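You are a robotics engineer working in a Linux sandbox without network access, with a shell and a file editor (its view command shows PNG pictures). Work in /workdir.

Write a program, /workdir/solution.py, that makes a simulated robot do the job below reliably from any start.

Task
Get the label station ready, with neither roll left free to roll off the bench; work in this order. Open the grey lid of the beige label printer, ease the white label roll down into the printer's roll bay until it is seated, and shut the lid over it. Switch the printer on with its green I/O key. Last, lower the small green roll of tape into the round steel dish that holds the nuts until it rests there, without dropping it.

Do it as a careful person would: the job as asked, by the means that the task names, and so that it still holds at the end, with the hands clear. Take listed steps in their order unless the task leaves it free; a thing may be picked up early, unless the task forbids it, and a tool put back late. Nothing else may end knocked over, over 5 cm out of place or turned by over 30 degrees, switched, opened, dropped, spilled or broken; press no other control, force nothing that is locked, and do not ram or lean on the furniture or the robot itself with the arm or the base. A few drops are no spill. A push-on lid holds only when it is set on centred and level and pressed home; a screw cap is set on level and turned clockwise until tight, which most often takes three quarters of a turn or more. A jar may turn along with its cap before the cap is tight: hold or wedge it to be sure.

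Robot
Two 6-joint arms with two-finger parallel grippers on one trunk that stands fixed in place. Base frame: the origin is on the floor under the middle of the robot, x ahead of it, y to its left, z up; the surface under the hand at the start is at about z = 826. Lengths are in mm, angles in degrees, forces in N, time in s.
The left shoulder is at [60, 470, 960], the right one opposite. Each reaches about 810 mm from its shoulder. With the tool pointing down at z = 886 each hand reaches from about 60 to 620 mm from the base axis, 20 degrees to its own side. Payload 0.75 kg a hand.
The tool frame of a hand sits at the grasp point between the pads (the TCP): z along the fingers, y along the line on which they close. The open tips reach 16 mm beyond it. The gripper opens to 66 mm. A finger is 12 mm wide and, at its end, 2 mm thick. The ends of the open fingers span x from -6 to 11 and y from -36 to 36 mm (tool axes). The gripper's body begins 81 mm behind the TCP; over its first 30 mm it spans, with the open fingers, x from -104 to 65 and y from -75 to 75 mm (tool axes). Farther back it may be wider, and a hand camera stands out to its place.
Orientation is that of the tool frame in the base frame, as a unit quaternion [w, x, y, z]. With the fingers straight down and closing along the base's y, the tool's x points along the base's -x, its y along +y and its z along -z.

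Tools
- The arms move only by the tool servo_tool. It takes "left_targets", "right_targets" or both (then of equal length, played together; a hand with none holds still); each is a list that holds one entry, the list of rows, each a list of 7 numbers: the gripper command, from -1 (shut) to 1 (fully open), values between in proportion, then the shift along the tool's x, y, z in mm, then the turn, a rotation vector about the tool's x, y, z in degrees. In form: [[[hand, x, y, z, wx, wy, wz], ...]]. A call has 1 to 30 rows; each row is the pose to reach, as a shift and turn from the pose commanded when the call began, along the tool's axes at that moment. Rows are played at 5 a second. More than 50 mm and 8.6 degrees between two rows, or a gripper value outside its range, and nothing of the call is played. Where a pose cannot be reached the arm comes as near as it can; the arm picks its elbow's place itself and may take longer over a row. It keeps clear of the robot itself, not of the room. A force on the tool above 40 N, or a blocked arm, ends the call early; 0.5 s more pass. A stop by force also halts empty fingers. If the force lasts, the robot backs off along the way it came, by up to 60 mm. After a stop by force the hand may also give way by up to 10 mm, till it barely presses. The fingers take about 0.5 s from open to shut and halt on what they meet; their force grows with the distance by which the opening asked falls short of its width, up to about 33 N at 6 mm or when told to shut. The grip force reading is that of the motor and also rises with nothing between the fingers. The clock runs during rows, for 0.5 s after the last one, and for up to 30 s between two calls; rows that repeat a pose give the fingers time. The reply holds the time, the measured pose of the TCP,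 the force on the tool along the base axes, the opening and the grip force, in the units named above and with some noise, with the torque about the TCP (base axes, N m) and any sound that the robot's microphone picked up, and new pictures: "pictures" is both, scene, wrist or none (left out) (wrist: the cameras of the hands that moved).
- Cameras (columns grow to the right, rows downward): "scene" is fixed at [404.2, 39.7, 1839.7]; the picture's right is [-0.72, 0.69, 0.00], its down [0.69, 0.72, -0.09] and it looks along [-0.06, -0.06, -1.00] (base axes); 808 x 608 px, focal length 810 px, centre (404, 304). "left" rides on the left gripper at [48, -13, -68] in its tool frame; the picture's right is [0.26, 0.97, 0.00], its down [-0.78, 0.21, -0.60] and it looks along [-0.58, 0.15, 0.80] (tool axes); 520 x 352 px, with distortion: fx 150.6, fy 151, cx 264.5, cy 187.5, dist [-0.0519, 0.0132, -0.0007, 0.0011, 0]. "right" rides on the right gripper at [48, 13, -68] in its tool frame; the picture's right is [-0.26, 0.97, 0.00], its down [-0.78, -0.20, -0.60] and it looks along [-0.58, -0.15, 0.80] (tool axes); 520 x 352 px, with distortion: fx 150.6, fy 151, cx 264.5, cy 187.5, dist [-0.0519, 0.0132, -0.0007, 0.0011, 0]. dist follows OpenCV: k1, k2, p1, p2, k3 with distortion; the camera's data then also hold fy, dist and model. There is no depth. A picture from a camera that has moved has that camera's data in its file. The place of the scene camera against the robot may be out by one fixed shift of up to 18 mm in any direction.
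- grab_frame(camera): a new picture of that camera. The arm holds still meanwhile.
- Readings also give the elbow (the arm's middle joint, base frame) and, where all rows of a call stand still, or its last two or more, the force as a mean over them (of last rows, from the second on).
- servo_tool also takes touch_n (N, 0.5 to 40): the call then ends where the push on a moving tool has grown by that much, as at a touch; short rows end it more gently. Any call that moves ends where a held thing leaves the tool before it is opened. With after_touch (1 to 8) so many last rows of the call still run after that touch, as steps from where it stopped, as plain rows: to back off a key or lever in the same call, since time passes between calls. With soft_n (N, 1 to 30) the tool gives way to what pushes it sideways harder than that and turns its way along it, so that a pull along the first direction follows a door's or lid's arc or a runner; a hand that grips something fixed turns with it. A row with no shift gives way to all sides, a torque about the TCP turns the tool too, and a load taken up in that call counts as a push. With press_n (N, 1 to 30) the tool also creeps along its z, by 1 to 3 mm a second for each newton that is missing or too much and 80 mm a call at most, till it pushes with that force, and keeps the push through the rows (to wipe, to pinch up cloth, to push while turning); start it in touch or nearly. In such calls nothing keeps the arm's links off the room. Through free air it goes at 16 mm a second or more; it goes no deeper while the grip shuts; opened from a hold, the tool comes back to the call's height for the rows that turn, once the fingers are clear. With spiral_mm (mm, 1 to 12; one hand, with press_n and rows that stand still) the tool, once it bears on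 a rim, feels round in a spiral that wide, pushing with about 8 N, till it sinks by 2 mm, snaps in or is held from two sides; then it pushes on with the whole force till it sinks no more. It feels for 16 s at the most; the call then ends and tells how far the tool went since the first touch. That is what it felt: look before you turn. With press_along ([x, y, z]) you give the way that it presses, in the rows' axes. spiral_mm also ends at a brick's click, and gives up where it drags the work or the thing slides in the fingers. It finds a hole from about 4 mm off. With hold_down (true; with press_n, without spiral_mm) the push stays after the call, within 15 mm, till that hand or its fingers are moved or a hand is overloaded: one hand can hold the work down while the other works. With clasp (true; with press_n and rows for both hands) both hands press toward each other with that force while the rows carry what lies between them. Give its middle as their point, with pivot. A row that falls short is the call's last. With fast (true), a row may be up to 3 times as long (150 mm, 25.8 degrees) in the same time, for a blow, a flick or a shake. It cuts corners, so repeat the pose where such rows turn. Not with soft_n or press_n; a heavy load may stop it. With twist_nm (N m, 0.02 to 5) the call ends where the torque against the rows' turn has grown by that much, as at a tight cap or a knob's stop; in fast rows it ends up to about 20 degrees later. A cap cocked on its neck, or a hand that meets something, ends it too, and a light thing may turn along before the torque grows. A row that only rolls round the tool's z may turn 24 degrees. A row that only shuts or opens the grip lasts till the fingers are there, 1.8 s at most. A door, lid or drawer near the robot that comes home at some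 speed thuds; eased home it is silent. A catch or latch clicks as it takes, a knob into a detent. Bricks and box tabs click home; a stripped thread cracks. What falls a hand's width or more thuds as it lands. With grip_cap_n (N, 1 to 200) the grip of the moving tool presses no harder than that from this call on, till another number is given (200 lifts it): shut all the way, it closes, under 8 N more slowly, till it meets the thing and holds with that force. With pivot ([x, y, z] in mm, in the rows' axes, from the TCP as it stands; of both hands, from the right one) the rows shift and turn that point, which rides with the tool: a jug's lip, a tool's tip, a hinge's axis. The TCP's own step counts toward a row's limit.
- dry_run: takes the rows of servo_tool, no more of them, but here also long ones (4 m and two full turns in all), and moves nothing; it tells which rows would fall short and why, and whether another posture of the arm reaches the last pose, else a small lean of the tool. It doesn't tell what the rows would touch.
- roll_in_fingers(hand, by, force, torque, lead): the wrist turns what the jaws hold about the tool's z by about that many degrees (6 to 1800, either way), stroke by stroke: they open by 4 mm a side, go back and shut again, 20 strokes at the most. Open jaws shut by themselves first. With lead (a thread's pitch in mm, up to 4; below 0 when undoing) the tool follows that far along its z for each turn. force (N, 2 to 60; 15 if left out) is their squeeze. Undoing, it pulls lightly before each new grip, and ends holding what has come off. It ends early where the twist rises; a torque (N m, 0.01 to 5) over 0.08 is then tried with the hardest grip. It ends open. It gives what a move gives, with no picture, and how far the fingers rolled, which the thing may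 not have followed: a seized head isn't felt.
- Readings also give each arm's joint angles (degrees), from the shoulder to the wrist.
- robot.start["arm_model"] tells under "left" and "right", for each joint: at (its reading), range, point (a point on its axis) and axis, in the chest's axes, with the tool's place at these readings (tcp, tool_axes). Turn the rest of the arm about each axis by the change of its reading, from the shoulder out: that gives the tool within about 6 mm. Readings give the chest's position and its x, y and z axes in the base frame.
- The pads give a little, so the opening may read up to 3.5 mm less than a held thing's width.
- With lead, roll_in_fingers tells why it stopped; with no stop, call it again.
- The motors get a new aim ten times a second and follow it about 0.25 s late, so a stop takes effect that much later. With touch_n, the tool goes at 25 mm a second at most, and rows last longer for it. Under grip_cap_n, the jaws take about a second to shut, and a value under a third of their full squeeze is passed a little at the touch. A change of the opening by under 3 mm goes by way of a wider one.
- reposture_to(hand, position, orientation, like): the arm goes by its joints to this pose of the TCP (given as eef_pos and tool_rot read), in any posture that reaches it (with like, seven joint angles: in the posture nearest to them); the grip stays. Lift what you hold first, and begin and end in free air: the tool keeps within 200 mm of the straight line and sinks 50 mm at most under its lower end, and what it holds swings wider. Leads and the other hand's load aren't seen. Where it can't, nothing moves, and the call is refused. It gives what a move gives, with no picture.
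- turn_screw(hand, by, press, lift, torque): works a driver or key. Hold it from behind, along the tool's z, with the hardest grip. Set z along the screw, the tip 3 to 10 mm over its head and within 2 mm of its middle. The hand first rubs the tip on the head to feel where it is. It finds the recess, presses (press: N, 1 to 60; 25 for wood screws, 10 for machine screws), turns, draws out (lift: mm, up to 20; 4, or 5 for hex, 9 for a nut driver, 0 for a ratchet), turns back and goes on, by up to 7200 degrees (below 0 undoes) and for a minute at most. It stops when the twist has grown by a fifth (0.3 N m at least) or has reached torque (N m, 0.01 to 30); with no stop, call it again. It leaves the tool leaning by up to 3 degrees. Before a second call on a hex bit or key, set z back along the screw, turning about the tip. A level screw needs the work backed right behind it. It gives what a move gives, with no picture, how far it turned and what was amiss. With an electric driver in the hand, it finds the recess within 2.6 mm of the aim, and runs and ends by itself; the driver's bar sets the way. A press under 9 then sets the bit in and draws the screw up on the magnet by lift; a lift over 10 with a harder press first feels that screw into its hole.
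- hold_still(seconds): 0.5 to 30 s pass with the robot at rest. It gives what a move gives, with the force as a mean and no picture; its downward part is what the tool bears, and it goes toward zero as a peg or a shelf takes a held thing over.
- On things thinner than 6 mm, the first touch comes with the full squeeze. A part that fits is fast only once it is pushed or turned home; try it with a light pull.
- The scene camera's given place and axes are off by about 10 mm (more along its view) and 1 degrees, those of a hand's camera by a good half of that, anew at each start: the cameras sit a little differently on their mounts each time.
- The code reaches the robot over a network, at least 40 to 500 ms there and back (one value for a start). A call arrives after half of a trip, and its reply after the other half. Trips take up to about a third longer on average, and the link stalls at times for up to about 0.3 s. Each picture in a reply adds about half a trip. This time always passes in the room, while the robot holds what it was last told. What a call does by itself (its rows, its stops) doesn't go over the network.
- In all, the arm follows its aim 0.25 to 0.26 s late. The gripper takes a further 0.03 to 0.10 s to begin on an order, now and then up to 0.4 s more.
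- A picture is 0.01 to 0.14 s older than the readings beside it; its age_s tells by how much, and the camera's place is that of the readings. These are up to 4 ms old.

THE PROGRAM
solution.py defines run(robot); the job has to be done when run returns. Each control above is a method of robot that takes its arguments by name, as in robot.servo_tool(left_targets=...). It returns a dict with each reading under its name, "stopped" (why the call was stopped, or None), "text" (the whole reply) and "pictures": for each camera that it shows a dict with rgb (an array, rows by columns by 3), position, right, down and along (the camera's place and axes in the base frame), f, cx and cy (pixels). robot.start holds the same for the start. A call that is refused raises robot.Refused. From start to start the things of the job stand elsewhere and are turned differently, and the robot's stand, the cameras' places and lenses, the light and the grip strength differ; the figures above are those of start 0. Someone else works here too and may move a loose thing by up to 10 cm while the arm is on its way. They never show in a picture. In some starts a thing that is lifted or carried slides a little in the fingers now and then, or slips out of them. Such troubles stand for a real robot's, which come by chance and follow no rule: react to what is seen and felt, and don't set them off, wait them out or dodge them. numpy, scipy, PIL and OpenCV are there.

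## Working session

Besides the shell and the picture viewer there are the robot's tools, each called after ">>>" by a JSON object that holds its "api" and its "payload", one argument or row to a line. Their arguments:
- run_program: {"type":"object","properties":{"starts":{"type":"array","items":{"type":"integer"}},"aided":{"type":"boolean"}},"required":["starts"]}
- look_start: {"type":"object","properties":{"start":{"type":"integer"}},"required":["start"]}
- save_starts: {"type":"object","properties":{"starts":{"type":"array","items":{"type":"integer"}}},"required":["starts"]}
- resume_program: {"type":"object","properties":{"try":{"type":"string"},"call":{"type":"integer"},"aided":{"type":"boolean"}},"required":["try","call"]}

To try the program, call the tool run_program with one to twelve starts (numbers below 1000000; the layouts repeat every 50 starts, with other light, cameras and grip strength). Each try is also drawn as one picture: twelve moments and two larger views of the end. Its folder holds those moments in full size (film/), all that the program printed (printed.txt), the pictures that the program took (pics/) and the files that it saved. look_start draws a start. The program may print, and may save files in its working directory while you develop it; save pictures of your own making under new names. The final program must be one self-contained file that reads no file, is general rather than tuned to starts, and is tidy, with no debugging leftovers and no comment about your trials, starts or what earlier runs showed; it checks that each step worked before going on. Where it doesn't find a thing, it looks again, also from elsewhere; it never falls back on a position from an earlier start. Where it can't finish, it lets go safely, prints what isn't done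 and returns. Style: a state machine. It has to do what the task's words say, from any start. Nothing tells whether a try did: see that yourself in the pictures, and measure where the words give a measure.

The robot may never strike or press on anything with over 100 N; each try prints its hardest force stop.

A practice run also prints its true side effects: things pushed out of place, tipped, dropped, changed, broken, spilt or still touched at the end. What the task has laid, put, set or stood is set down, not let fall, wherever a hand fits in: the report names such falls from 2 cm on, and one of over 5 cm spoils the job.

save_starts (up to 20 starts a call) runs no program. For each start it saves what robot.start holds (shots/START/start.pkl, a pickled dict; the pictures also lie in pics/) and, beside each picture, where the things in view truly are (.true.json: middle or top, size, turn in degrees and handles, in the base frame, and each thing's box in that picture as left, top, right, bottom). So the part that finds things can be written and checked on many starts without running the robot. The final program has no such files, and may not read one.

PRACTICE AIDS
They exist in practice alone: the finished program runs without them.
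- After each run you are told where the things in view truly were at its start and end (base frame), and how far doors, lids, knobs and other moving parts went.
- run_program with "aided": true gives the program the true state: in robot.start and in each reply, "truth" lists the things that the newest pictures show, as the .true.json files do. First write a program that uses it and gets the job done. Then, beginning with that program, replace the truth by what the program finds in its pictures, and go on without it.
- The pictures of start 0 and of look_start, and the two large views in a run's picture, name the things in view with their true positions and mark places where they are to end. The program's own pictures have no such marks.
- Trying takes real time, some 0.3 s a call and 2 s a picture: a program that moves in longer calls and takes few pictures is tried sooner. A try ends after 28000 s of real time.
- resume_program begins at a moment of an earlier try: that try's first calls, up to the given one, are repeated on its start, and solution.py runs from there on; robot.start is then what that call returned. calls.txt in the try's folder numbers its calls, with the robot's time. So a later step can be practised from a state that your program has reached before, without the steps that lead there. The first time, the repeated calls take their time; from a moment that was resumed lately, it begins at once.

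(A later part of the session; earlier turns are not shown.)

```bash
cd /workdir; cat src/00_head.py src/10_geom.py src/20_view.py src/30_models.py
```

```text
"""Gets the label station ready: loads the label printer, switches it on, puts the tape in the dish."""

from collections import Counter
from contextlib import suppress
from itertools import groupby, islice, product

import cv2
import numpy as np
from scipy.optimize import least_squares
from scipy.spatial.transform import Rotation

# ---------------------------------------------------------------- geometry

UP = np.array([0.0, 0.0, 1.0])


def vec(*values):
    return np.array(values, float)


def unit(v):
    return v / np.maximum(np.linalg.norm(v, axis=-1, keepdims=True), 1e-9)


def turn(rotvec):
    """Rotation matrix of a rotation vector in degrees."""
    return cv2.Rodrigues(np.radians(np.asarray(rotvec, float)))[0]


def rotvec(matrix):
    return Rotation.from_matrix(matrix).as_rotvec(degrees=True)


def rot_y(angle):
    return turn([0, angle, 0])


def rot_z(angle):
    return turn([0, 0, angle])


def wrap(angle):
    return (angle + 180) % 360 - 180


def heading(v):
    return np.degrees(np.arctan2(v[1], v[0]))


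def level(azimuth):
    return rot_z(azimuth)[:, 0]


class Pose:
    """A rigid frame: place p and axes R (as columns)."""

    def __init__(self, p=(0, 0, 0), R=np.eye(3)):
        self.p, self.R = np.array(p, float), np.array(R, float)

    def __call__(self, points):
        return np.asarray(points, float) @ self.R.T + self.p

    def __matmul__(self, other):
        return Pose(self(other.p), self.R @ other.R)

    def inv(self):
        return Pose(-self.R.T @ self.p, self.R.T)

    def shifted(self, shift):
        return Pose(self.p + shift, self.R)

    def nudged(self, step):
        """Shifted by step[:3] and turned about its own origin by step[3:], both in the outer axes."""
        return Pose(self.p + step[:3], turn(step[3:]) @ self.R)

    def step_to(self, other):
        return np.r_[other.p - self.p, rotvec(other.R @ self.R.T)]


def levelled(pose, z):
    return Pose(vec(*pose.p[:2], z), rot_z(heading(pose.R[:, 0])))


# ---------------------------------------------------------------- pictures and edge fitting

GREY = vec(1, 1, 1) / 3
ANY = vec(0, 0, 0)


class View:
    """A picture with its lens and the pose of its camera."""

    def __init__(self, picture):
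        self.rgb = np.ascontiguousarray(picture["rgb"][..., :3]).astype(np.float32)
        axes = np.array([picture["right"], picture["down"], picture["along"]], float).T
        self.pose = Pose(picture["position"], Rotation.from_matrix(axes).as_matrix())
        self.focal = vec(picture["f"], picture.get("fy", picture["f"]))
        self.centre = vec(picture["cx"], picture["cy"]) - 0.5
        self.dist = np.array(picture.get("dist", np.zeros(5)), float)
        self.hidden = np.zeros(self.rgb.shape[:2], np.uint8)

    def project(self, points):
        local = (np.asarray(points, float) - self.pose.p) @ self.pose.R
        depth = np.maximum(local[..., 2], 0.2 * np.linalg.norm(local, axis=-1) + 1e-9)
        x, y = local[..., 0] / depth, local[..., 1] / depth
        k1, k2, p1, p2, k3 = self.dist
        r = x * x + y * y
        gain = 1 + r * (k1 + r * (k2 + r * k3))
        bent = np.stack([x * gain + 2 * p1 * x * y + p2 * (r + 2 * x * x),
                         y * gain + 2 * p2 * x * y + p1 * (r + 2 * y * y)], -1)
        return bent * self.focal + self.centre

    def rays(self, pixels):
        pixels = np.asarray(pixels, float)
        flat = ((pixels - self.centre) / self.focal).reshape(-1, 1, 2)
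        flat = cv2.undistortPoints(flat, np.eye(3), self.dist).reshape(pixels.shape)
        return unit(np.concatenate([flat, np.ones_like(flat[..., :1])], -1)) @ self.pose.R.T

    def on_level(self, pixels, z):
        """The points at height z that these pixels show."""
        rays = self.rays(pixels)
        return self.pose.p + rays * ((z - self.pose.p[2]) / np.minimum(rays[..., 2:], -0.02))

    def sample(self, pixels, image=None):
        pixels = np.clip(pixels, -50, 2000).astype(np.float32)
        image = self.rgb if image is None else image
        flat = pixels.reshape(-1, 2)
        grid = np.resize(flat, (-(-len(flat) // 512), 512, 2))
        values = cv2.remap(image, grid, None, cv2.INTER_LINEAR, borderMode=cv2.BORDER_REPLICATE)
        return values.reshape(-1, *image.shape[2:])[:len(flat)].reshape(pixels.shape[:-1] + image.shape[2:])

    def shows(self, pixels, margin=3):
        rows, cols = self.hidden.shape
        inside = np.all((pixels >= margin) & (pixels <= vec(cols, rows) - 1 - margin), -1)
        return inside & (self.sample(pixels, self.hidden) == 0)

    def hide(self, corners, grow=0):
        """Marks what lies behind the convex hull of these points as not seen."""
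        hull = cv2.convexHull(np.round(np.clip(self.project(corners), -3000, 3000)).astype(np.int32))
        cv2.fillConvexPoly(self.hidden, hull, 255)
        if grow:
            cv2.polylines(self.hidden, [hull], True, 255, 2 * grow)


class Edges:
    """Points on a thing's edges, each with its tangent, the way to its brighter side, and the
    mix of colours in which that side is brighter (ANY: whatever change of colour)."""

    def __init__(self, points, tangents, bright, mix=GREY):
        self.points = np.asarray(points, float).reshape(-1, 3)
        self.tangents, self.bright, self.mix = (
            np.broadcast_to(a, self.points.shape) for a in (tangents, bright, mix))

    def _parts(self):
        return self.points, self.tangents, self.bright, self.mix

    def __len__(self):
        return len(self.points)

    def __add__(self, other):
        return Edges(*(np.vstack(pair) for pair in zip(self._parts(), other._parts())))

    def __getitem__(self, chosen):
        return Edges(*(a[chosen] for a in self._parts()))

    def placed(self, pose):
        return Edges(pose(self.points), self.tangents @ pose.R.T, self.bright @ pose.R.T, self.mix)

    def in_picture(self, view):
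        """Pixels, and unit normals towards the brighter side."""
        pixels = view.project(self.points)
        along = unit(view.project(self.points + 0.2 * self.tangents) - pixels)
        normals = np.stack([-along[..., 1], along[..., 0]], -1)
        side = np.sum((view.project(self.points + 0.2 * self.bright) - pixels) * normals, -1)
        return pixels, normals * np.where(side < 0, -1, 1)[..., None]


NO_EDGES = Edges(np.zeros((0, 3)), 0, 0)


def line(start, end, bright, count, mix=GREY):
    start, end = np.asarray(start, float), np.asarray(end, float)
    share = (np.arange(count)[:, None] + 0.5) / count
    return Edges(start + share * (end - start), unit(end - start), np.asarray(bright, float), mix)


def ring(centre, radius, outward, count, mix=GREY):
    """A circle round the z axis; outward is 1 where the outside is the brighter side, else -1."""
    angle = np.arange(count) * 2 * np.pi / count
    spokes = np.stack([np.cos(angle), np.sin(angle), 0 * angle], -1)
    return Edges(centre + radius * spokes, np.cross(UP, spokes), outward * spokes, mix)


def contrast(change, mix):
    return np.where(mix.any(-1), np.sum(change * mix, -1), np.linalg.norm(change, axis=-1) / np.sqrt(3))


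def find_steps(view, pixels, normals, mix, reach):
    """Offset along each normal of the best step in brightness, and that step's height."""
    offsets = np.arange(-reach - 1.5, reach + 1.6, 0.5)
    along = np.stack([normals[:, 1], -normals[:, 0]], -1)[:, None]
    track = pixels[:, None] + offsets[:, None] * normals[:, None]
    profile = sum(view.sample(track + side * along) for side in (-1, 0, 1)) / 3
    steps, offsets = contrast(profile[:, 4:] - profile[:, :-4], mix[:, None]), offsets[2:-2]
    peak = (steps[:, 1:-1] >= steps[:, :-2]) & (steps[:, 1:-1] >= steps[:, 2:])
    merit = peak * np.sqrt(np.maximum(steps[:, 1:-1], 0)) * np.exp(-0.5 * (offsets[1:-1] / reach) ** 2)
    best, rows = merit.argmax(1) + 1, np.arange(len(pixels))
    before, top, after = (steps[rows, best + k] for k in (-1, 0, 1))
    fine = np.clip(0.25 * (after - before) / np.maximum(2 * top - before - after, 1e-3), -0.25, 0.25)
    return offsets[best] + fine, top * (merit.max(1) > 0)


class Fit:
    """A fitted pose, the numbers of edge points that fit and that were tried, and the normal matrix
    of the pictures alone, which tells how firmly they hold each of the six ways of nudging the pose."""

    def __init__(self, pose, fitting=0, tried=0, firmness=np.zeros((6, 6))):
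        self.pose, self.fitting, self.tried, self.firmness = pose, fitting, tried, firmness

    def good(self, points, share):
        return self.fitting >= max(points, share * self.tried)


def fit_edges(targets, pose, prior, reaches=(8, 5, 3, 2, 2), faint=5.0):
    """Moves a pose until its model edges lie on the pictures' edges.

    targets holds (view, function from a pose to its visible edges in its own frame); prior gives
    weighted residuals of a pose."""
    for reach in reaches:
        matches, tried = [], 0
        for view, model in targets:
            edges = model(pose)
            if not len(edges):
                continue
            pixels, normals = edges.placed(pose).in_picture(view)
            seen = view.shows(pixels)
            if not seen.any():
                continue
            offset, height = find_steps(view, pixels[seen], normals[seen], edges.mix[seen], reach)
            found = pixels[seen] + offset[:, None] * normals[seen]
            trust = np.clip((height - faint) / (3 * faint), 0, 1) * view.shows(found)
            matches.append((view, edges.points[seen], found, normals[seen], trust))
            tried += int(seen.sum())
        if not matches:
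            return Fit(pose)
        trust = np.concatenate([m[4] for m in matches])

        def misfit(trial):
            return np.concatenate([np.sum((v.project(trial(p)) - f) * n, -1) for v, p, f, n, _ in matches])

        for scale in np.geomspace(reach / 2, max(reach / 5, 0.5), 4):
            error, held = misfit(pose), prior(pose)
            weight = np.sqrt(trust) / (1 + (error / scale) ** 2) / max(scale, 0.8)
            trials = [pose.nudged(0.01 * axis) for axis in np.eye(6)]
            slope = np.array([np.r_[(misfit(t) - error) * weight, prior(t) - held] for t in trials]).T / 0.01
            step = np.linalg.solve(slope.T @ slope + 1e-4 * np.eye(6), -slope.T @ np.r_[error * weight, held])
            pose = pose.nudged(step)
    slope = slope[:len(trust)]
    return Fit(pose, int(np.sum((np.abs(misfit(pose)) < 1.0) & (trust > 0.1))), tried, slope.T @ slope)


def near(pose, mm, degrees):
    """A prior that holds a pose near this one."""
    spread = np.r_[np.ones(3) * mm, np.ones(3) * degrees]
    return lambda trial: pose.step_to(trial) / spread


def best_shifts(targets, pose, shifts, blur, count=1):
    """The pose shifted so that its edges meet the most steps in the pictures, best first."""
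    score = np.zeros(len(shifts))
    for view, model in targets:
        edges = model(pose).placed(pose)
        _, normals = edges.in_picture(view)
        smooth = cv2.GaussianBlur(view.rgb, (0, 0), blur / 2)
        for first in range(0, len(shifts), 500):
            pixels = view.project(edges.points + shifts[first:first + 500, None])
            step = view.sample(pixels + blur * normals, smooth) - view.sample(pixels - blur * normals, smooth)
            step = np.maximum(contrast(step, edges.mix), 0)
            score[first:first + 500] += np.sum(step / (step + 15) * view.shows(pixels), 1)
    chosen = []
    for _ in range(count):
        chosen.append(shifts[score.argmax()])
        score[np.linalg.norm(shifts - chosen[-1], axis=1) < 6] = -1
    return [pose.shifted(shift) for shift in chosen]


def lattice(spans, pitch):
    axes = [np.arange(-(span // pitch), span // pitch + 1) * pitch for span in spans]
    return np.stack(np.meshgrid(*axes), -1).reshape(-1, 3).astype(float)



def search_fit(targets, guess, spans, prior, pitch=3, tries=5):
    """Searches round a guess, and fits from the likeliest places."""
    starts = best_shifts(targets, guess, lattice(spans, pitch), 2.5, tries)
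    return max((fit_edges(targets, pose, prior, (6, 4, 3, 2, 2)) for pose in starts), key=lambda fit: fit.fitting)


# ---------------------------------------------------------------- shapes of the hand and the things (mm)

BENCH_Z = 826.0
LIGHT, DARK = 1.0, 0.0

TIP_X, TIP_Z, TOE_IN = 3.0, 15.5, 0.096
FINGER_FACE_LINES = [((-1.5, 15.5), (-24.2, -48.7), 24), ((-0.5, 15.5), (7.3, 15.5), 4),
                     ((10.8, 1.3), (19.0, -37.7), 8), ((0.5, -7.0), (-16.8, -56.2), 8),
                     ((3.2, -7.0), (11.0, -43.7), 8), ((11.0, -43.7), (19.8, -53.2), 4),
                     ((-16.0, -56.5), (18.0, -56.5), 8)]


def finger_edges(gap):
    edges = NO_EDGES
    for side in (-1, 1):
        for start, end, count in FINGER_FACE_LINES:
            ends = [(x, side * (gap / 2 + TOE_IN * (TIP_Z - z)), z) for x, z in (start, end)]
            edges += line(*ends, UP, count, ANY)
        edges += line((7.8, side * (gap / 2 + 3.2), TIP_Z), (14.9, side * (gap / 2 + 15.1), -15.7), UP, 18, ANY)
    return edges


def finger_hulls(gap):
    """Corner points of convex pieces that together cover the fingers, in the tool frame."""
    sections = [(TIP_Z, -1.5, 8.0, 3.2), (-16, -12.7, 15.5, 16), (-39, -21, 21, 24), (-46, -23.5, 27.5, 26),
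                (-53, -25.5, 29.5, 27), (-66, -24, 27, 28)]
    rings = [[[(x, side * (gap / 2 + y), z) for x in (far, near_x) for y in (TOE_IN * (TIP_Z - z), back)]
              for z, far, near_x, back in sections] for side in (-1, 1)]
    return [np.array(a + b) for finger in rings for a, b in zip(finger, finger[1:])]


def hand_spheres(side, gap):
    """Spheres (x, y, z, radius) that cover a hand, in its tool frame."""
    fingers = [(x, way * (gap / 2 + y), z, radius) for way in (-1, 1)
               for x, y, z, radius in ((3, 2, 11, 5), (2, 7, -5, 11), (1, 13, -28, 20), (2, 16, -55, 27))]
    rail = [(0, y, -92, 22) for y in (-57, -28, 0, 28, 57)]
    bracket = [(x, 0, -110, 30) for x in (-40, -68, -97)]
    motor = [(0, 0, z, 42) for z in (-130, -165, -200)]
    return np.array(fingers + rail + bracket + motor + [(48, 13 * side, -82, 30)], float)


class Block:
    """A box with rounded edges, LIGHT or DARK; a shade of None marks one that only hides things."""

    def __init__(self, x, y, z, shade=None, rounding=0.0, pose=Pose()):
        self.low, self.high = np.array([x, y, z], float).T
        self.shade, self.rounding, self.pose = shade, rounding, pose

    def hits(self, eye, rays):
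        """How far along each ray the box begins; infinite for a miss."""
        origin, rays = self.pose.inv()(eye), rays @ self.pose.R + 1e-9
        ends = np.array([(self.low - origin) / rays, (self.high - origin) / rays])
        enter, leave = ends.min(0).max(1), ends.max(0).min(1)
        return np.where((enter < leave) & (enter > 0), enter, np.inf)

    def distance(self, points):
        local = self.pose.inv()(points)
        return np.linalg.norm(np.maximum(np.maximum(self.low - local, local - self.high), 0), axis=-1)

    def outline(self, eye, pitch):
        """Its silhouette from this eye, with the outward side as the bright one; also the points
        of the unrounded box that belong to it."""
        eye, edges, sharp = self.pose.inv()(eye), NO_EDGES, [np.zeros((0, 3))]
        bounds, axes = np.array([self.low, self.high]), np.eye(3)
        facing = np.array([eye < self.low, eye > self.high])
        for along, (a, b) in enumerate(((1, 2), (0, 2), (0, 1))):
            count = int((self.high - self.low)[along] // pitch)
            for i, j in ((0, 0), (0, 1), (1, 0), (1, 1)):
                if count == 0 or facing[i, a] == facing[j, b]:
                    continue
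                ends = np.array([self.low + self.rounding, self.high - self.rounding])
                ends[:, a], ends[:, b] = bounds[i, a], bounds[j, b]
                corner = (2 * i - 1) * axes[a] + (2 * j - 1) * axes[b]
                out = unit(np.cross(axes[along], ends[0] - eye))
                out *= np.sign(out @ corner)
                sharp.append(line(*ends, out, count).points)
                edges += line(*(ends + self.rounding * (out - corner)), out, count)
        return edges.placed(self.pose), self.pose(np.vstack(sharp))


class Drum:
    """A cylinder round the z axis of a pose; hollow if it has a bore."""

    def __init__(self, pose, radius, half, bore=0.0):
        self.pose, self.radius, self.half, self.bore = pose, radius, half, bore

    def distance(self, points):
        local = self.pose.inv()(points)
        across = np.hypot(local[..., 0], local[..., 1])
        return np.hypot(across - across.clip(self.bore, self.radius), np.maximum(np.abs(local[..., 2]) - self.half, 0))

    def corners(self):
        return self.pose(np.vstack([ring(end * self.half * UP, self.radius, 1, 24).points for end in (-1, 1)]))


def unblocked(edges, eye, blocks):
    if not len(edges) or not blocks:
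        return edges
    reach = np.linalg.norm(edges.points - eye, axis=1)
    return edges[np.min([b.hits(eye, unit(edges.points - eye)) for b in blocks], 0) > reach - 3]


def block_edges(blocks, eye, pitch):
    """The visible silhouette edges of a group of blocks that part two different shades."""
    edges = NO_EDGES
    shades = np.array([np.nan if b.shade is None else b.shade for b in blocks] + [DARK])
    for block in blocks:
        if block.shade is None:
            continue
        outline, sharp = block.outline(eye, pitch)
        rays = unit(sharp + 0.3 * outline.bright - eye)
        depths = np.array([b.hits(eye, rays) for b in blocks] + [np.full(len(rays), 1e9)])
        beyond = shades[depths.argmin(0)] - block.shade
        keep = (depths.min(0) > np.linalg.norm(sharp - eye, axis=1) - 3) & (np.abs(beyond) == 1)
        edges += Edges(outline.points, outline.tangents, outline.bright * beyond[:, None])[keep]
    return edges


# The printer's frame lies midway between its two keys, level with their tops: x back, y left, z up.
PANEL_Z = 903.0
POWER_KEY, PRINT_KEY = vec(0, 40, 0), vec(0, -40, 0)
HINGE, LID_STOP = vec(180, 0, 0), 105.0
BAY_X, BAY_HALF_WIDTH, BAY_FLOOR = 103.0, 47.0, -65.0
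BODY_BLOCKS = [Block((-20, 51), (-65, 65), (-69, -1), LIGHT, 6), Block((157, 180), (-65, 65), (-69, -1), LIGHT, 6),
               Block((51, 157), (47, 65), (-69, -1), LIGHT, 6), Block((51, 157), (-65, -47), (-69, -1), LIGHT, 6),
               Block((51, 157), (-47, 47), (-69, BAY_FLOOR), DARK),            # floor of the bay
               Block((-10, 6.8), (-25, 25), (-2, -0.7), DARK),                 # display
               Block((40, 49.7), (-43.7, 43.7), (-10, 0), DARK, 4.9),          # platen
               Block((-21, -19), (-45.5, 45.5), (-21.8, -16.4), DARK),         # label slot
               Block((-56, -20), (-45, 45), (-30, -23), None)]                 # tray


def lid_pose(angle):
    """Carries points of the shut lid to where they are at this opening."""
    return Pose(HINGE, rot_y(angle)) @ Pose(-HINGE)


def lid_blocks(angle):
    return [Block((32.5, 180), (-64, 64), (0.4, 41), DARK, 1, lid_pose(angle)),
            Block((16, 32.5), (-30, 30), (29, 35), DARK, 2, lid_pose(angle))]  # tab


def lid_outline(eye, angle):
    """The outline of the lid and its tab, against whatever lies behind them."""
    blocks = lid_blocks(angle)
    edges = blocks[0].outline(eye, 5.0)[0] + blocks[1].outline(eye, 3.0)[0]
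    return unblocked(Edges(edges.points, edges.tangents, edges.bright, ANY), eye, blocks + BODY_BLOCKS)


def printer_edges(eye, lid_angle):
    blocks = BODY_BLOCKS + lid_blocks(lid_angle)
    keys = ring(POWER_KEY, 9.1, 1, 16, vec(0.7, 0, 0.3)) + ring(PRINT_KEY, 11, 1, 16, vec(0.7, 0.3, 0))
    return block_edges(blocks, eye, 5.0) + (unblocked(keys, eye, blocks) if eye[2] > 5 else NO_EDGES)


# The label roll's frame lies in its middle, with x along its axis.
ROLL_RADIUS, ROLL_HALF, CORE_RING = 38.0, 40.0, 14.8
LYING, END_FOR_END = Pose(R=rot_y(90)), Pose(R=rot_z(180))


def tilt_of(roll):
    """The angle between the roll's axis and the level."""
    return np.degrees(np.arcsin(min(abs(roll.R[2, 0]), 1)))


def upright(roll):
    return tilt_of(roll) > 60


def high_end_first(roll):
    """The same roll with x leading down from its higher end, and z as far up as can be."""
    axis = roll.R[:, 0] * (-1 if roll.R[2, 0] > 0 else 1)
    return Pose(roll.p, rot_z(heading(axis)) @ rot_y(tilt_of(roll)))


def cylinder_edges(eye, radius, half, count, mix=GREY):
    """The silhouette of a cylinder round z that is brighter than what is round it."""
    edges = NO_EDGES
    for end in (-1, 1):
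        rim = ring(vec(0, 0, end * half), radius, 1, count)
        side_seen = np.sum((eye - rim.points) * rim.bright, 1) > 0
        inward = -rim.bright if end * eye[2] > half else -end * UP
        edges += Edges(rim.points, rim.tangents, inward, mix)[side_seen != (end * eye[2] > half)]
    off_axis = np.hypot(eye[0], eye[1])
    if off_axis > radius + 1:
        for side in (-1, 1):
            spoke = level(heading(eye) + side * np.degrees(np.arccos(radius / off_axis)))
            steps = max(int(count * half / (np.pi * radius)), 1)
            edges += line(radius * spoke - half * UP, radius * spoke + half * UP, -spoke, steps, mix)
    return edges


def roll_edges(eye, mix=GREY):
    eye = LYING.inv()(eye)
    edges = cylinder_edges(eye, ROLL_RADIUS, ROLL_HALF, 48, mix)
    if abs(eye[2]) - ROLL_HALF > 0.15 * np.linalg.norm(eye):
        edges += ring(vec(0, 0, np.sign(eye[2]) * ROLL_HALF), CORE_RING, 1, 20, vec(0, 0.3, 0.7))
    return edges.placed(LYING)


SEATED = Pose([BAY_X, 0, BAY_FLOOR + ROLL_RADIUS], rot_z(90))


def roll_in_bay_edges(eye, printer):
    """The edges of the roll that the printer leaves in sight; printer is its pose in the roll's frame."""
    blocks = [Block(*zip(block.low, block.high), pose=printer) for block in BODY_BLOCKS]
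    near_rim = ring(np.sign(eye[0]) * ROLL_HALF * UP, ROLL_RADIUS, 1, 48, ANY).placed(LYING)
    return unblocked(roll_edges(eye, ANY) + near_rim, eye, blocks)


# The tape's frame lies in its middle, the dish's in the middle of its rim; both have z up.
TAPE_RADIUS, TAPE_CORE, TAPE_HALF = 31.0, 20.9, 9.5
DISH_RADIUS, DISH_HEIGHT, NUT_TOPS = 75.5, 42.0, -20.0
RESTING_TAPE = UP * (NUT_TOPS + TAPE_HALF)
GREEN = vec(-0.5, 1, -0.5)


def tape_edges(eye):
    return cylinder_edges(eye, TAPE_RADIUS, TAPE_HALF, 48, GREEN) + ring(TAPE_HALF * UP, TAPE_CORE, 1, 24, GREEN)


def dish_edges(eye):
    return ring(vec(0, 0, 0), DISH_RADIUS, -1, 72)


def seen_from(view, model, *args):
    """A target for fit_edges, from a model that takes the eye's place in the thing's frame."""
    return view, lambda pose: model(pose.inv()(view.pose.p), *args)


def calibrate_mount(view, gap):
    """The correction to a hand camera's pose in the tool frame, and the share of the fingers' edges that fit."""
    edges = finger_edges(gap)
    targets = [(view, lambda pose: edges)]
    starts = best_shifts(targets, Pose(), lattice((16, 16, 22), 2), 2.5, 4)
    fits = [fit_edges(targets, pose, near(Pose(), 6, 0.5), (6, 4, 3, 2, 2), 3) for pose in starts]
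    fit = max(fits, key=lambda fit: fit.fitting)
    return fit.pose.inv(), fit.fitting / max(fit.tried, 1)
```

```bash
cd /workdir; cat src/40_arm.py src/45_find.py src/50_world.py
```

```text
# ---------------------------------------------------------------- the arms

SHOULDER = vec(60, 470, 960)
UPPER_ARM, FOREARM, WRIST_TO_TCP, ELBOW_OFFSET = 305.9, 300.0, 199.7, 11.3
JOINT_LOW, JOINT_HIGH = vec(-175, -104, 2, -175, -105, -175), vec(175, 70, 178, 175, 126, 175)
OFFSET_SPREAD = vec(0.7, 0.4, 0.4, 2.5, 2.5, 2.5)
# A joint gives way to the arm's weight, and friction, which grows with that, keeps it short of its command.
GIVE = vec(0, 0.072, 0.032, 0.21, 0.11, 0)
SAG, FRICTION = vec(0, 0.12, 0.11, 0, 0, 0), vec(0.19, 0.52, 0.42, 0.16, 0.31, 0.21)
FRICTION_GAIN, PLAY_LIMIT = vec(0, 0.52, 0.2, 0.28, 0, 0), vec(0.15, 0.35, 0.35)
# With the elbow straighter than this, the joints' friction alone reads as a force near the arm's limit.
STRETCHED = 47.0
WIDE, SHUT = 66.0, 0.0
HOME = vec(250, 520, 1150)
NO_LOAD = np.zeros((0, 4))


class Trouble(Exception):
    """A step did not go as planned."""


def pointing(azimuth, dip, roll=0.0):
    """Axes of a tool that points this way, dipped below the level; at roll 0 its camera is underneath."""
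    return rot_z(azimuth) @ rot_y(dip - 90) @ np.diag([-1.0, 1.0, -1.0]) @ rot_z(roll)


def tool_at(point, axes, spot=vec(TIP_X, 0, TIP_Z)):
    """The tool pose that brings a spot of the tool (the finger tips, unless told) to this point."""
    return Pose(point - axes @ spot, axes)


def between(start, end, mm, degrees):
    """Evenly spaced poses after start, up to end."""
    step = start.step_to(end)
    count = int(np.ceil(max(np.linalg.norm(step[:3]) / mm, np.linalg.norm(step[3:]) / degrees, 1e-3)))
    return [start.nudged(step * (k + 1) / count) for k in range(count)]


class Arm:
    """One arm: its kinematics, its moves, and its camera. pose and joints are the true ones, that is
    the readings with the joints' zero offsets added; command is in the terms of the readings."""

    def __init__(self, robot, name):
        self.robot, self.name = robot, name
        self.side = 1 if name == "right" else -1
        self.shoulder = SHOULDER * vec(1, -self.side, 1)
        self.offsets, self.rising, self.extra_play = np.zeros(6), np.ones(6, bool), np.zeros((2, 6))
        self.clicks, self.heavy = 0, False
        self.read(robot.start)
        self.command, self.opening, self.load = self.read_pose, WIDE, NO_LOAD
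        self.home = self.postures(Pose(HOME * vec(1, -self.side, 1), pointing(0, 90)))[0]
        self.camera = self.given_camera = self.read_pose.inv() @ View(robot.start["pictures"][name]).pose

    def read(self, reply):
        self.reply = reply
        self.clicks += "click" in reply["text"]
        w, x, y, z = reply[self.name + "_tool_rot"]
        self.read_pose = Pose(reply[self.name + "_eef_pos"], Rotation.from_quat([x, y, z, w]).as_matrix())
        self.gap = reply[self.name + "_finger_gap"]
        angles = np.delete(reply[self.name + "_joint angles"], 2)
        self.readings = self.solve(self.read_pose, angles) if abs(angles[4]) > 10 else angles

    @property
    def joints(self):
        return self.readings + self.offsets

    @property
    def pose(self):
        return self.links(self.joints)[2]

    @property
    def holding(self):
        return len(self.load) > 0 and self.gap > 6

    @property
    def burden(self):
        return self.holding and self.heavy

    def links(self, joints):
        """The elbow, the wrist and the tool pose at these joint angles."""
        q = joints * vec(self.side, 1, 1, self.side, 1, self.side)
        forearm = rot_z(q[0]) @ rot_y(q[1] + q[2])
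        elbow = self.shoulder + rot_z(q[0]) @ rot_y(q[1] + ELBOW_OFFSET) @ UP * UPPER_ARM
        wrist = elbow + FOREARM * forearm[:, 2]
        axes = forearm @ rot_z(q[3]) @ rot_y(q[4]) @ rot_z(q[5])
        return elbow, wrist, Pose(wrist + WRIST_TO_TCP * axes[:, 2], axes)

    def postures(self, pose):
        """The two sets of joint angles for a pose, one for each way that the wrist can bend."""
        wrist = pose.p - WRIST_TO_TCP * pose.R[:, 2] - self.shoulder
        bend = np.arccos(np.clip((wrist @ wrist - UPPER_ARM ** 2 - FOREARM ** 2) / (2 * UPPER_ARM * FOREARM), -1, 1))
        lean = np.degrees(np.arctan2(np.hypot(*wrist[:2]), wrist[2])
                          - np.arctan2(FOREARM * np.sin(bend), UPPER_ARM + FOREARM * np.cos(bend)))
        bend = np.degrees(bend)
        hand = (rot_z(heading(wrist)) @ rot_y(lean + bend)).T @ pose.R
        q = vec(heading(wrist), lean - ELBOW_OFFSET, bend + ELBOW_OFFSET, heading(hand[:, 2]),
                np.degrees(np.arccos(np.clip(hand[2, 2], -1, 1))), 0)
        q[5] = heading((rot_z(q[3]) @ rot_y(q[4])).T @ hand[:, 0])
        q *= vec(self.side, 1, 1, self.side, 1, self.side)
        return q, wrap(q * vec(1, 1, 1, 1, -1, 1) + vec(0, 0, 0, 180, 0, 180))

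    def solve(self, pose, like):
        """The joint angles for a pose that lie nearest to these."""
        return like + min((wrap(q - like) for q in self.postures(pose)), key=lambda step: np.abs(step).sum())

    @staticmethod
    def leeway(joints):
        """Degrees to the nearest joint limit, or to a stretched elbow."""
        return min(np.min(joints - JOINT_LOW), np.min(JOINT_HIGH - joints), joints[2] - ELBOW_OFFSET - 15)

    def clearance(self, joints, gap, shapes, load=NO_LOAD):
        """The least distance from the forearm, the hand and the spheres of a load to these shapes."""
        elbow, wrist, pose = self.links(joints)
        spheres = np.vstack([hand_spheres(self.side, gap), load])
        centres = np.vstack([pose(spheres[:, :3]), np.linspace(wrist, elbow, 6)])
        radii = np.r_[spheres[:, 3], np.full(6, 48)]
        return min(np.min(shape.distance(centres) - radii) for shape in shapes)

    def margin(self, path, joints, shapes):
        """How far a path of (pose, gap), begun at these joints, stays from the joints' limits, from a
        straight wrist or elbow (in degrees) and from the shapes (mm), whichever is least."""
        least = np.inf
        for pose, gap in path:
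            joints = self.solve(pose, joints)
            least = min(least, 2 * self.leeway(joints), abs(joints[4]) - 8, 0.7 * (joints[2] - STRETCHED))
            if least < 0:
                break
            least = min(least, self.clearance(joints, gap, shapes))
        return least

    def rate(self, path, shapes):
        """The wider margin of the two ways to begin a path, and the joints for that beginning."""
        rated = [(self.margin(path, joints, shapes), joints) for joints in self.postures(path[0][0])]
        return max(rated, key=lambda r: min(r[0], 15) - 0.01 * np.abs(r[1] - self.joints).sum())

    def moved_to(self, joints, point):
        """These joint angles with the wrist's kept and the others changed so that the TCP is at this point."""
        joints = joints.copy()
        for _ in range(12):
            joints[:3] += 0.7 * (self.postures(Pose(point, self.links(joints)[2].R))[0] - joints)[:3]
        return joints

    def route(self, goal, shapes):
        """Joint angles to pass through on a clear way to the goal. A load is carried straight and low."""
        ends = [self.joints, goal]
        room = [self.clearance(q, self.gap, shapes, self.load) for q in ends]

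        def clear(a, b):
            for q in np.linspace(a, b, int(np.abs(b - a).max() / 3) + 2):
                needed = min([22] + [r - 4 + np.abs(q - end).max() / 2 for r, end in zip(room, ends)])
                if self.leeway(q) < 0 or self.clearance(q, self.gap, shapes, self.load) < needed:
                    return False
            return True

        places = np.array([self.links(q)[2].p for q in ends])
        count = int(np.abs(goal - self.joints).max() / 55) + 2
        level_routes = [[self.moved_to(q, vec(x, y, places[:, 2].max() + rise))
                         for q, (x, y, _) in zip(np.linspace(*ends, count), np.linspace(*places, count))]
                        for rise in (0, 25, 55, 100, 160)]
        routes = level_routes + [[]] if len(self.load) else [[]] + level_routes
        detours = np.random.default_rng(0).normal(size=(400, 2, 6)) * np.linspace(5, 30, 400)[:, None, None]
        routes += [list(ends + detour) for detour in detours]
        for route in routes:
            if all(clear(a, b) for a, b in zip([self.joints] + route, route + [goal])):
                return [q for q in route if min(np.abs(q - end).max() for end in ends) > 1] + [goal]
        raise Trouble(f"the {self.name} arm has no clear way")

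    def play(self, joints):
        """How far each joint will rest from its command."""
        def height(angles):
            elbow, wrist, tool = self.links(angles)
            return elbow[2] + 1.1 * wrist[2] + 0.55 * (1 + self.burden) * tool.p[2]

        sag = GIVE * (height(joints) - np.array([height(joints + step) for step in np.eye(6)]))
        friction = FRICTION + FRICTION_GAIN * np.abs(sag)
        return SAG + sag + np.where(self.rising, self.extra_play[1] - friction, self.extra_play[0] + friction)

    def aim(self, joints):
        """The joint angles to command so that the arm truly gets to these."""
        return joints - self.offsets - self.play(joints)

    def follow(self, *targets, pace=25.0, free=True, **options):
        """Moves straight through the targets: poses, or pairs of a pose and an opening of the fingers.

        pace is the length of a row. free says that nothing touches the hand, so that the joints' play
        can be learnt from where it ends. Returns why it stopped early, or None."""
        last, joints, turning_point, rows = self.pose, self.joints, self.joints, []
        for target in targets:
            goal, opening = target if isinstance(target, tuple) else (target, self.opening)
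            poses = between(last, goal, pace, min(pace / 2, 6))
            for pose, gap in zip(poses, np.linspace(self.opening, opening, len(poses) + 1)[1:]):
                before, joints = joints, self.solve(pose, joints)
                if self.leeway(joints) < 0:
                    raise Trouble(f"the {self.name} arm cannot reach there")
                back = np.where(self.rising, turning_point - joints, joints - turning_point)
                self.rising = self.rising ^ (back > 0.08)
                turning_point = np.where((back > 0.08) | (back < 0), joints, turning_point)
                if not rows and pace < 10:
                    rows.append((self.links(self.aim(before))[2], self.opening))
                rows.append((self.links(self.aim(joints))[2], gap))
            last, self.opening = goal, opening
        started = self.joints
        stopped = self.play_rows(rows, options)
        if free and not stopped:
            self.learn_play(started)
        return stopped

    def play_rows(self, rows, options):
        steps = []
        for pose, gap in rows:
            steps += [(p, gap) for p in between(steps[-1][0] if steps else self.command, pose, 48, 8.3)]
        for first in range(0, len(steps), 30):
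            chunk, origin = steps[first:first + 30], self.command.inv()
            table = [[gap / WIDE * 2 - 1, *origin(pose.p), *rotvec(origin.R @ pose.R)] for pose, gap in chunk]
            targets = {self.name + "_targets": [np.round(table, 4).tolist()]}
            self.read(self.robot.servo_tool(**targets, **options))
            if self.reply["stopped"]:
                self.command = self.read_pose
                return self.reply["stopped"]
            self.command = chunk[-1][0]
        return None

    def learn_play(self, started):
        surprise = self.readings - self.solve(self.command, self.readings) - self.play(self.joints)
        for joint in np.flatnonzero(np.abs(self.joints - started)[:3] > 0.15):
            extra = self.extra_play[int(self.rising[joint])]
            extra[joint] = np.clip(extra[joint] + 0.5 * surprise[joint], -PLAY_LIMIT[joint], PLAY_LIMIT[joint])

    def go(self, *targets, **options):
        """As follow, where an early stop is a trouble."""
        stopped = self.follow(*targets, **options)
        if stopped:
            raise Trouble(f"the {self.name} arm stopped: {stopped}")

    def work(self, path, pace):
        """Follows a path of (pose, gap) in touch with a thing, and goes on where that slides off a finger."""
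        for _ in range(4):
            stopped = self.follow(*path, pace=pace, free=False)
            if not stopped:
                return
            if "left the tool" not in stopped:
                break
            path = path[int(np.argmin([np.linalg.norm(self.pose.step_to(pose)) + abs(gap - self.gap) for pose, gap in path])):]
        raise Trouble(f"the {self.name} arm stopped: {stopped}")

    def settle(self, pose, within=1.5):
        """Goes to a pose and corrects until it is there."""
        for _ in range(3):
            miss = self.pose.step_to(pose)
            if np.linalg.norm(miss[:3]) < within and np.linalg.norm(miss[3:]) < 1:
                return
            self.go(pose, pace=np.clip(np.linalg.norm(miss[:3]) / 2, 6, 20))

    def grip(self, opening, wait=2, **options):
        """Moves the fingers alone."""
        self.opening = opening
        return self.play_rows([(self.command, opening)] * wait, options)

    def swing(self, joints):
        """Goes to these joint angles by turning the joints."""
        self.rising = joints > self.joints
        aim = self.aim(joints)
        pose = self.links(aim)[2]
        x, y, z, w = Rotation.from_matrix(pose.R).as_quat().tolist()
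        try:
            self.read(self.robot.reposture_to(hand=self.name, position=pose.p.tolist(), orientation=[w, x, y, z],
                                              like=np.insert(aim, 2, 0).tolist()))
        except self.robot.Refused as refusal:
            if np.abs(joints - self.joints).max() < 30:
                raise Trouble(f"the {self.name} arm refused: {refusal}") from refusal
            self.swing((self.joints + joints) / 2)
            return self.swing(joints)
        self.command = self.read_pose if self.reply["stopped"] else pose
        if self.reply["stopped"]:
            raise Trouble(f"the {self.name} arm stopped: {self.reply['stopped']}")

    def travel(self, goal, shapes):
        """Goes round the shapes to these joint angles; gently where it bears a load or reaches far out."""
        for end in self.route(goal, shapes):
            way = np.linspace(self.joints, end, int(np.abs(end - self.joints).max() / 3) + 2)[1:]
            for gentle, part in groupby(way, lambda q: abs(q[4]) > 15 and (self.holding or q[2] < STRETCHED + 28)):
                part = list(part)
                if gentle and self.joints[4] * np.sign(part[0][4]) > 10:
                    self.go(*(self.links(q)[2] for q in part), pace=20)
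                else:
                    self.swing(part[-1])

    def park(self, shapes):
        if np.abs(self.joints - self.home).max() > 8:
            self.travel(self.home, shapes)

    def calibrate(self, picture):
        """Finds from the fingers in a picture where the hand's camera truly sits."""
        view = View(picture)
        view.pose = self.given_camera
        mount, share = calibrate_mount(view, self.gap)
        if share > 0.5:
            self.camera = mount @ self.given_camera
        return share > 0.5

    def look(self):
        """A new picture of the hand's camera, placed by the arm's readings, the fingers masked."""
        view = View(self.robot.grab_frame(camera=self.name)["pictures"][self.name])
        view.pose = self.pose @ self.camera
        for hull in finger_hulls(self.gap):
            view.hide(self.pose(hull), 3)
        return view


def calibrate_arms(arms, sightings, printer):
    """Finds the joints' zero offsets from sightings of the printer in different postures.

    A sighting holds the arm, its readings, the printer's pose in the tool frame, and the fit's firmness.
    Returns the printer's pose."""
    spread = np.r_[np.tile(OFFSET_SPREAD, len(arms)), 100, 100, 1, 30]
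    noise = np.diag([1, 1, 1, 0.1, 0.1, 0.1])
    weights = [np.linalg.cholesky(np.linalg.inv(np.linalg.inv(s[3] + 1e-3 * np.eye(6)) + noise)).T for s in sightings]

    def placed(x):
        return printer.nudged(np.r_[x[-4:-1], 0, 0, x[-1]])

    def misfits(x):
        offsets = dict(zip(arms, x[:-4].reshape(-1, 6)))
        return [placed(x).step_to(arm.links(readings + offsets[arm])[2] @ seen) for arm, readings, seen, _ in sightings]

    solution = least_squares(lambda x: np.concatenate([w @ m for w, m in zip(weights, misfits(x))] + [x / spread]),
                             np.zeros(len(spread)), loss="soft_l1", f_scale=2).x
    for arm, offsets in zip(arms, solution[:-4].reshape(-1, 6)):
        arm.offsets = offsets
    return placed(solution)



# ---------------------------------------------------------------- finding the things in a picture

WORK_AREA = Block((-125, 350), (-425, 130), (-200, 200))
MAP_PITCH = 2.0
MAP = np.stack(np.meshgrid(np.arange(100, 760, MAP_PITCH), np.arange(-600, 450, MAP_PITCH), [0]), -1)[:, :, 0]


def top_view(view, z):
    """The picture redrawn as a map of the level z; black where it shows nothing."""
    pixels = view.project(MAP + z * UP)
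    return view.sample(pixels) * view.shows(pixels)[..., None]


def blurred(image, mm):
    return cv2.GaussianBlur(image.astype(np.float32), (0, 0), mm / MAP_PITCH)


def peaks(score, z, count, apart):
    """The points of a map with the highest scores."""
    score, points = score.copy(), []
    for _ in range(count):
        points.append(MAP[np.unravel_index(score.argmax(), score.shape)] + z * UP)
        score[np.linalg.norm(MAP - points[-1] + z * UP, axis=-1) < apart] = -np.inf
    return points


def greenness(rgb):
    return rgb[..., 1] - np.maximum(rgb[..., 0], rgb[..., 2])


def best_of(fits, points, share):
    """The pose of the best fit, if that is good."""
    fit = max(fits, key=lambda fit: fit.fitting / max(fit.tried, 2 * points))
    return fit.pose if fit.good(points, share) else None


def fit_standing(view, guess, span, model, *args, rise=3, swivel=5):
    """Fits a thing that stands level, within span of a guess and about at its height."""
    prior = near(guess, vec(span, span, rise), vec(0.4, 0.4, swivel))
    return search_fit([seen_from(view, model, *args)], guess, (span, span, rise), prior, tries=2)


def find_printer(view, lid_angle):
    """Tries each blue spot as the print key, with the greenest spot at the right distance as the power key."""
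    colours = top_view(view, PANEL_Z)
    blue, green = (blurred(tint, 5) - blurred(tint, 14) for tint in (colours[..., 2] - colours[..., 0], greenness(colours)))
    fits = []
    for key in peaks(blue, PANEL_Z, 8, 20):
        apart = np.linalg.norm(MAP[..., :2] - key[:2], axis=-1) - np.linalg.norm(POWER_KEY - PRINT_KEY)
        other = peaks(np.where(np.abs(apart) < 7, green, -np.inf), PANEL_Z, 1, 0)[0]
        guess = Pose((key + other) / 2, rot_z(heading(other - key) - 90))
        fits.append(fit_standing(view, guess, 6, printer_edges, lid_angle, rise=12))
    return best_of(fits, 40, 0.55)


def on_bench(roll):
    """A fitted pose of the label roll, set squarely on the bench."""
    if roll is None:
        return None
    if upright(roll):
        return Pose(vec(*roll.p[:2], BENCH_Z + ROLL_HALF), rot_y(90))
    return levelled(roll, BENCH_Z + ROLL_RADIUS)


def fit_roll(view, point, yaws, span):
    """Fits of the label roll near a point on the bench: lying at each of these yaws, and standing on end."""
    lying = [Pose(vec(*point[:2], BENCH_Z + ROLL_RADIUS), rot_z(yaw)) for yaw in yaws]
    standing = Pose(vec(*point[:2], BENCH_Z + ROLL_HALF), rot_y(90))
    return [fit_standing(view, guess, span, roll_edges, swivel=12) for guess in lying + [standing]]


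def find_roll(view, printer):
    z = BENCH_Z + 1.4 * ROLL_RADIUS
    disc = cv2.getStructuringElement(cv2.MORPH_ELLIPSE, (25, 25))
    white = blurred(cv2.erode(top_view(view, z).min(-1), disc), 6) * (WORK_AREA.distance(printer.inv()(MAP + z * UP)) == 0)
    fits = [fit for point in peaks(white, z, 4, 70) for fit in fit_roll(view, point, range(0, 180, 20), 18)]
    return on_bench(best_of(fits, 35, 0.62))


def find_tape(view, z=BENCH_Z + TAPE_HALF):
    green = greenness(top_view(view, z + TAPE_HALF)).clip(0, 40)
    guesses = peaks(blurred(green, 18), z, 3, 50)
    return best_of([fit_standing(view, Pose(point), 15, tape_edges) for point in guesses], 30, 0.5)


def find_dish(view):
    z = BENCH_Z + DISH_HEIGHT
    grey = np.log(top_view(view, z).mean(-1) + 20)
    radius = np.linalg.norm(lattice((84, 84, 0), MAP_PITCH), axis=1).reshape(85, 85) - DISH_RADIUS
    inside, outside = (radius > -6) & (radius < 0), (radius > 2) & (radius < 8)
    rim = cv2.filter2D(grey, -1, inside / inside.sum() - outside / outside.sum())
    guesses = [Pose(point + shift) for point in peaks(rim, z, 4, 30) for shift in lattice((4, 4, 0), 4)]
    return best_of([fit_edges([seen_from(view, dish_edges)], guess, near(guess, vec(9, 9, 4), 0.4), (5, 3, 2, 2))
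                    for guess in guesses], 40, 0.65)


def find_lid_angle(view, printer, angles):
    """The angle at which the lid's edges best meet those in the picture, and how well (0 to 1)."""
    eye, scores = printer.inv()(view.pose.p), []
    for angle in angles:
        edges = lid_outline(eye, angle) + printer_edges(eye, angle)
        pixels, normals = edges.placed(printer).in_picture(view)
        seen = view.shows(pixels)
        offset, height = find_steps(view, pixels, normals, edges.mix, 2)
        scores.append(np.sum(seen * np.exp(-offset ** 2 / 2) * height / (height + 8)) / max(seen.sum(), 30))
    return angles[np.argmax(scores)], max(scores)


def patch(view, pose, spans):
    """The colours of a level patch round the origin of a pose, as far as the picture shows it."""
    pixels = view.project(pose(lattice((*spans, 0), 1)))
    return view.sample(pixels)[view.shows(pixels)]


def as_bright_as_panel(view, printer, centre, spans):
    """Whether a patch of the printer's top is about as bright as the body in front of the keys."""
    part, panel = (patch(view, printer @ Pose(at), size) for at, size in ((centre, spans), (vec(-14, 0, -1), (1, 50))))
    return len(part) > 0 and len(panel) > 0 and np.median(part) > 0.68 * np.median(panel)


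def lid_raised(view, printer):
    """Whether the light walls of the bay show, which a lowered lid covers."""
    return all(as_bright_as_panel(view, printer, vec(100, y, -1), (35, 2)) for y in (-54, 54))


def bay_filled(view, printer):
    return as_bright_as_panel(view, printer, vec(BAY_X, 0, 5), (15, 20))


def find_roll_in_bay(views, printer):
    """The pose, in the printer's frame, of a roll that lies more or less across the bay."""
    targets = [(view, lambda pose, eye=view.pose.p: roll_in_bay_edges(pose.inv()(eye), pose.inv() @ printer)) for view in views]
    guesses = [printer @ SEATED.shifted(abs(tilt) * 0.7 * UP) @ Pose(R=rot_y(tilt)) for tilt in range(-45, 46, 15)]
    fits = [search_fit(targets, guess, (15, 9, 6), near(guess, 10, vec(6, 1, 6)), tries=2) for guess in guesses]
    roll = best_of(fits, 50, 0.5)
    return roll and printer.inv() @ roll


def tape_in_dish(view, dish):
    return fit_standing(view, Pose(dish(RESTING_TAPE)), 39, tape_edges, rise=6).good(30, 0.5)


def display_lit(view, printer):
    colours = patch(view, printer @ Pose([-1.5, 0, -0.7]), (5, 20))
    return np.sum((colours[:, 1] > 70) & (greenness(colours) > 15)) > 25

# ---------------------------------------------------------------- what stands on the bench

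BENCH_EDGE = -115.0
BENCH = Block((-3000, 3000), (-3000, 3000), (0, BENCH_Z))


class World:
    """The things as last seen; None for one that has not been found or does not lie on the bench."""

    def __init__(self):
        self.printer = self.roll = self.tape = self.dish = None
        self.lid_angle = 0.0

    def shapes(self, *without):
        """What the arms have to keep clear of."""
        if self.printer is None:
            return [Block((-3000, 3000), (-3000, 3000), (0, BENCH_Z + 200))]
        at = self.printer
        groups = {
            "bench": [BENCH],
            "printer": [Block((-20, 180), (-65, 65), (-77, 0), pose=at), Block((-56, 0), (-45, 45), (-77, -23), pose=at)],
            "lid": [Block(*zip(b.low, b.high), pose=at @ b.pose) for b in lid_blocks(self.lid_angle)],
            "behind": [Block((222, 900), (-900, 900), (-77, 110), pose=at)],
            "left corner": [Block((205, 900), (165, 900), (-77, 700), pose=at)],
            "right end": [Block((-130, 900), (-900, -428), (-77, 0), pose=at)],
            "dish": [Drum(self.dish.shifted(-UP * DISH_HEIGHT), DISH_RADIUS, DISH_HEIGHT)] if self.dish else [],
            "dish rim": [Drum(self.dish.shifted(-8 * UP), DISH_RADIUS, 8, DISH_RADIUS - 4)] if self.dish else [],
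            "roll": [Drum(self.roll @ LYING, ROLL_RADIUS, ROLL_HALF)] if self.roll else [],
            "tape": [Drum(self.tape, TAPE_RADIUS, TAPE_HALF)] if self.tape else []}
        return [shape for name, group in groups.items() if name not in without for shape in group]
```

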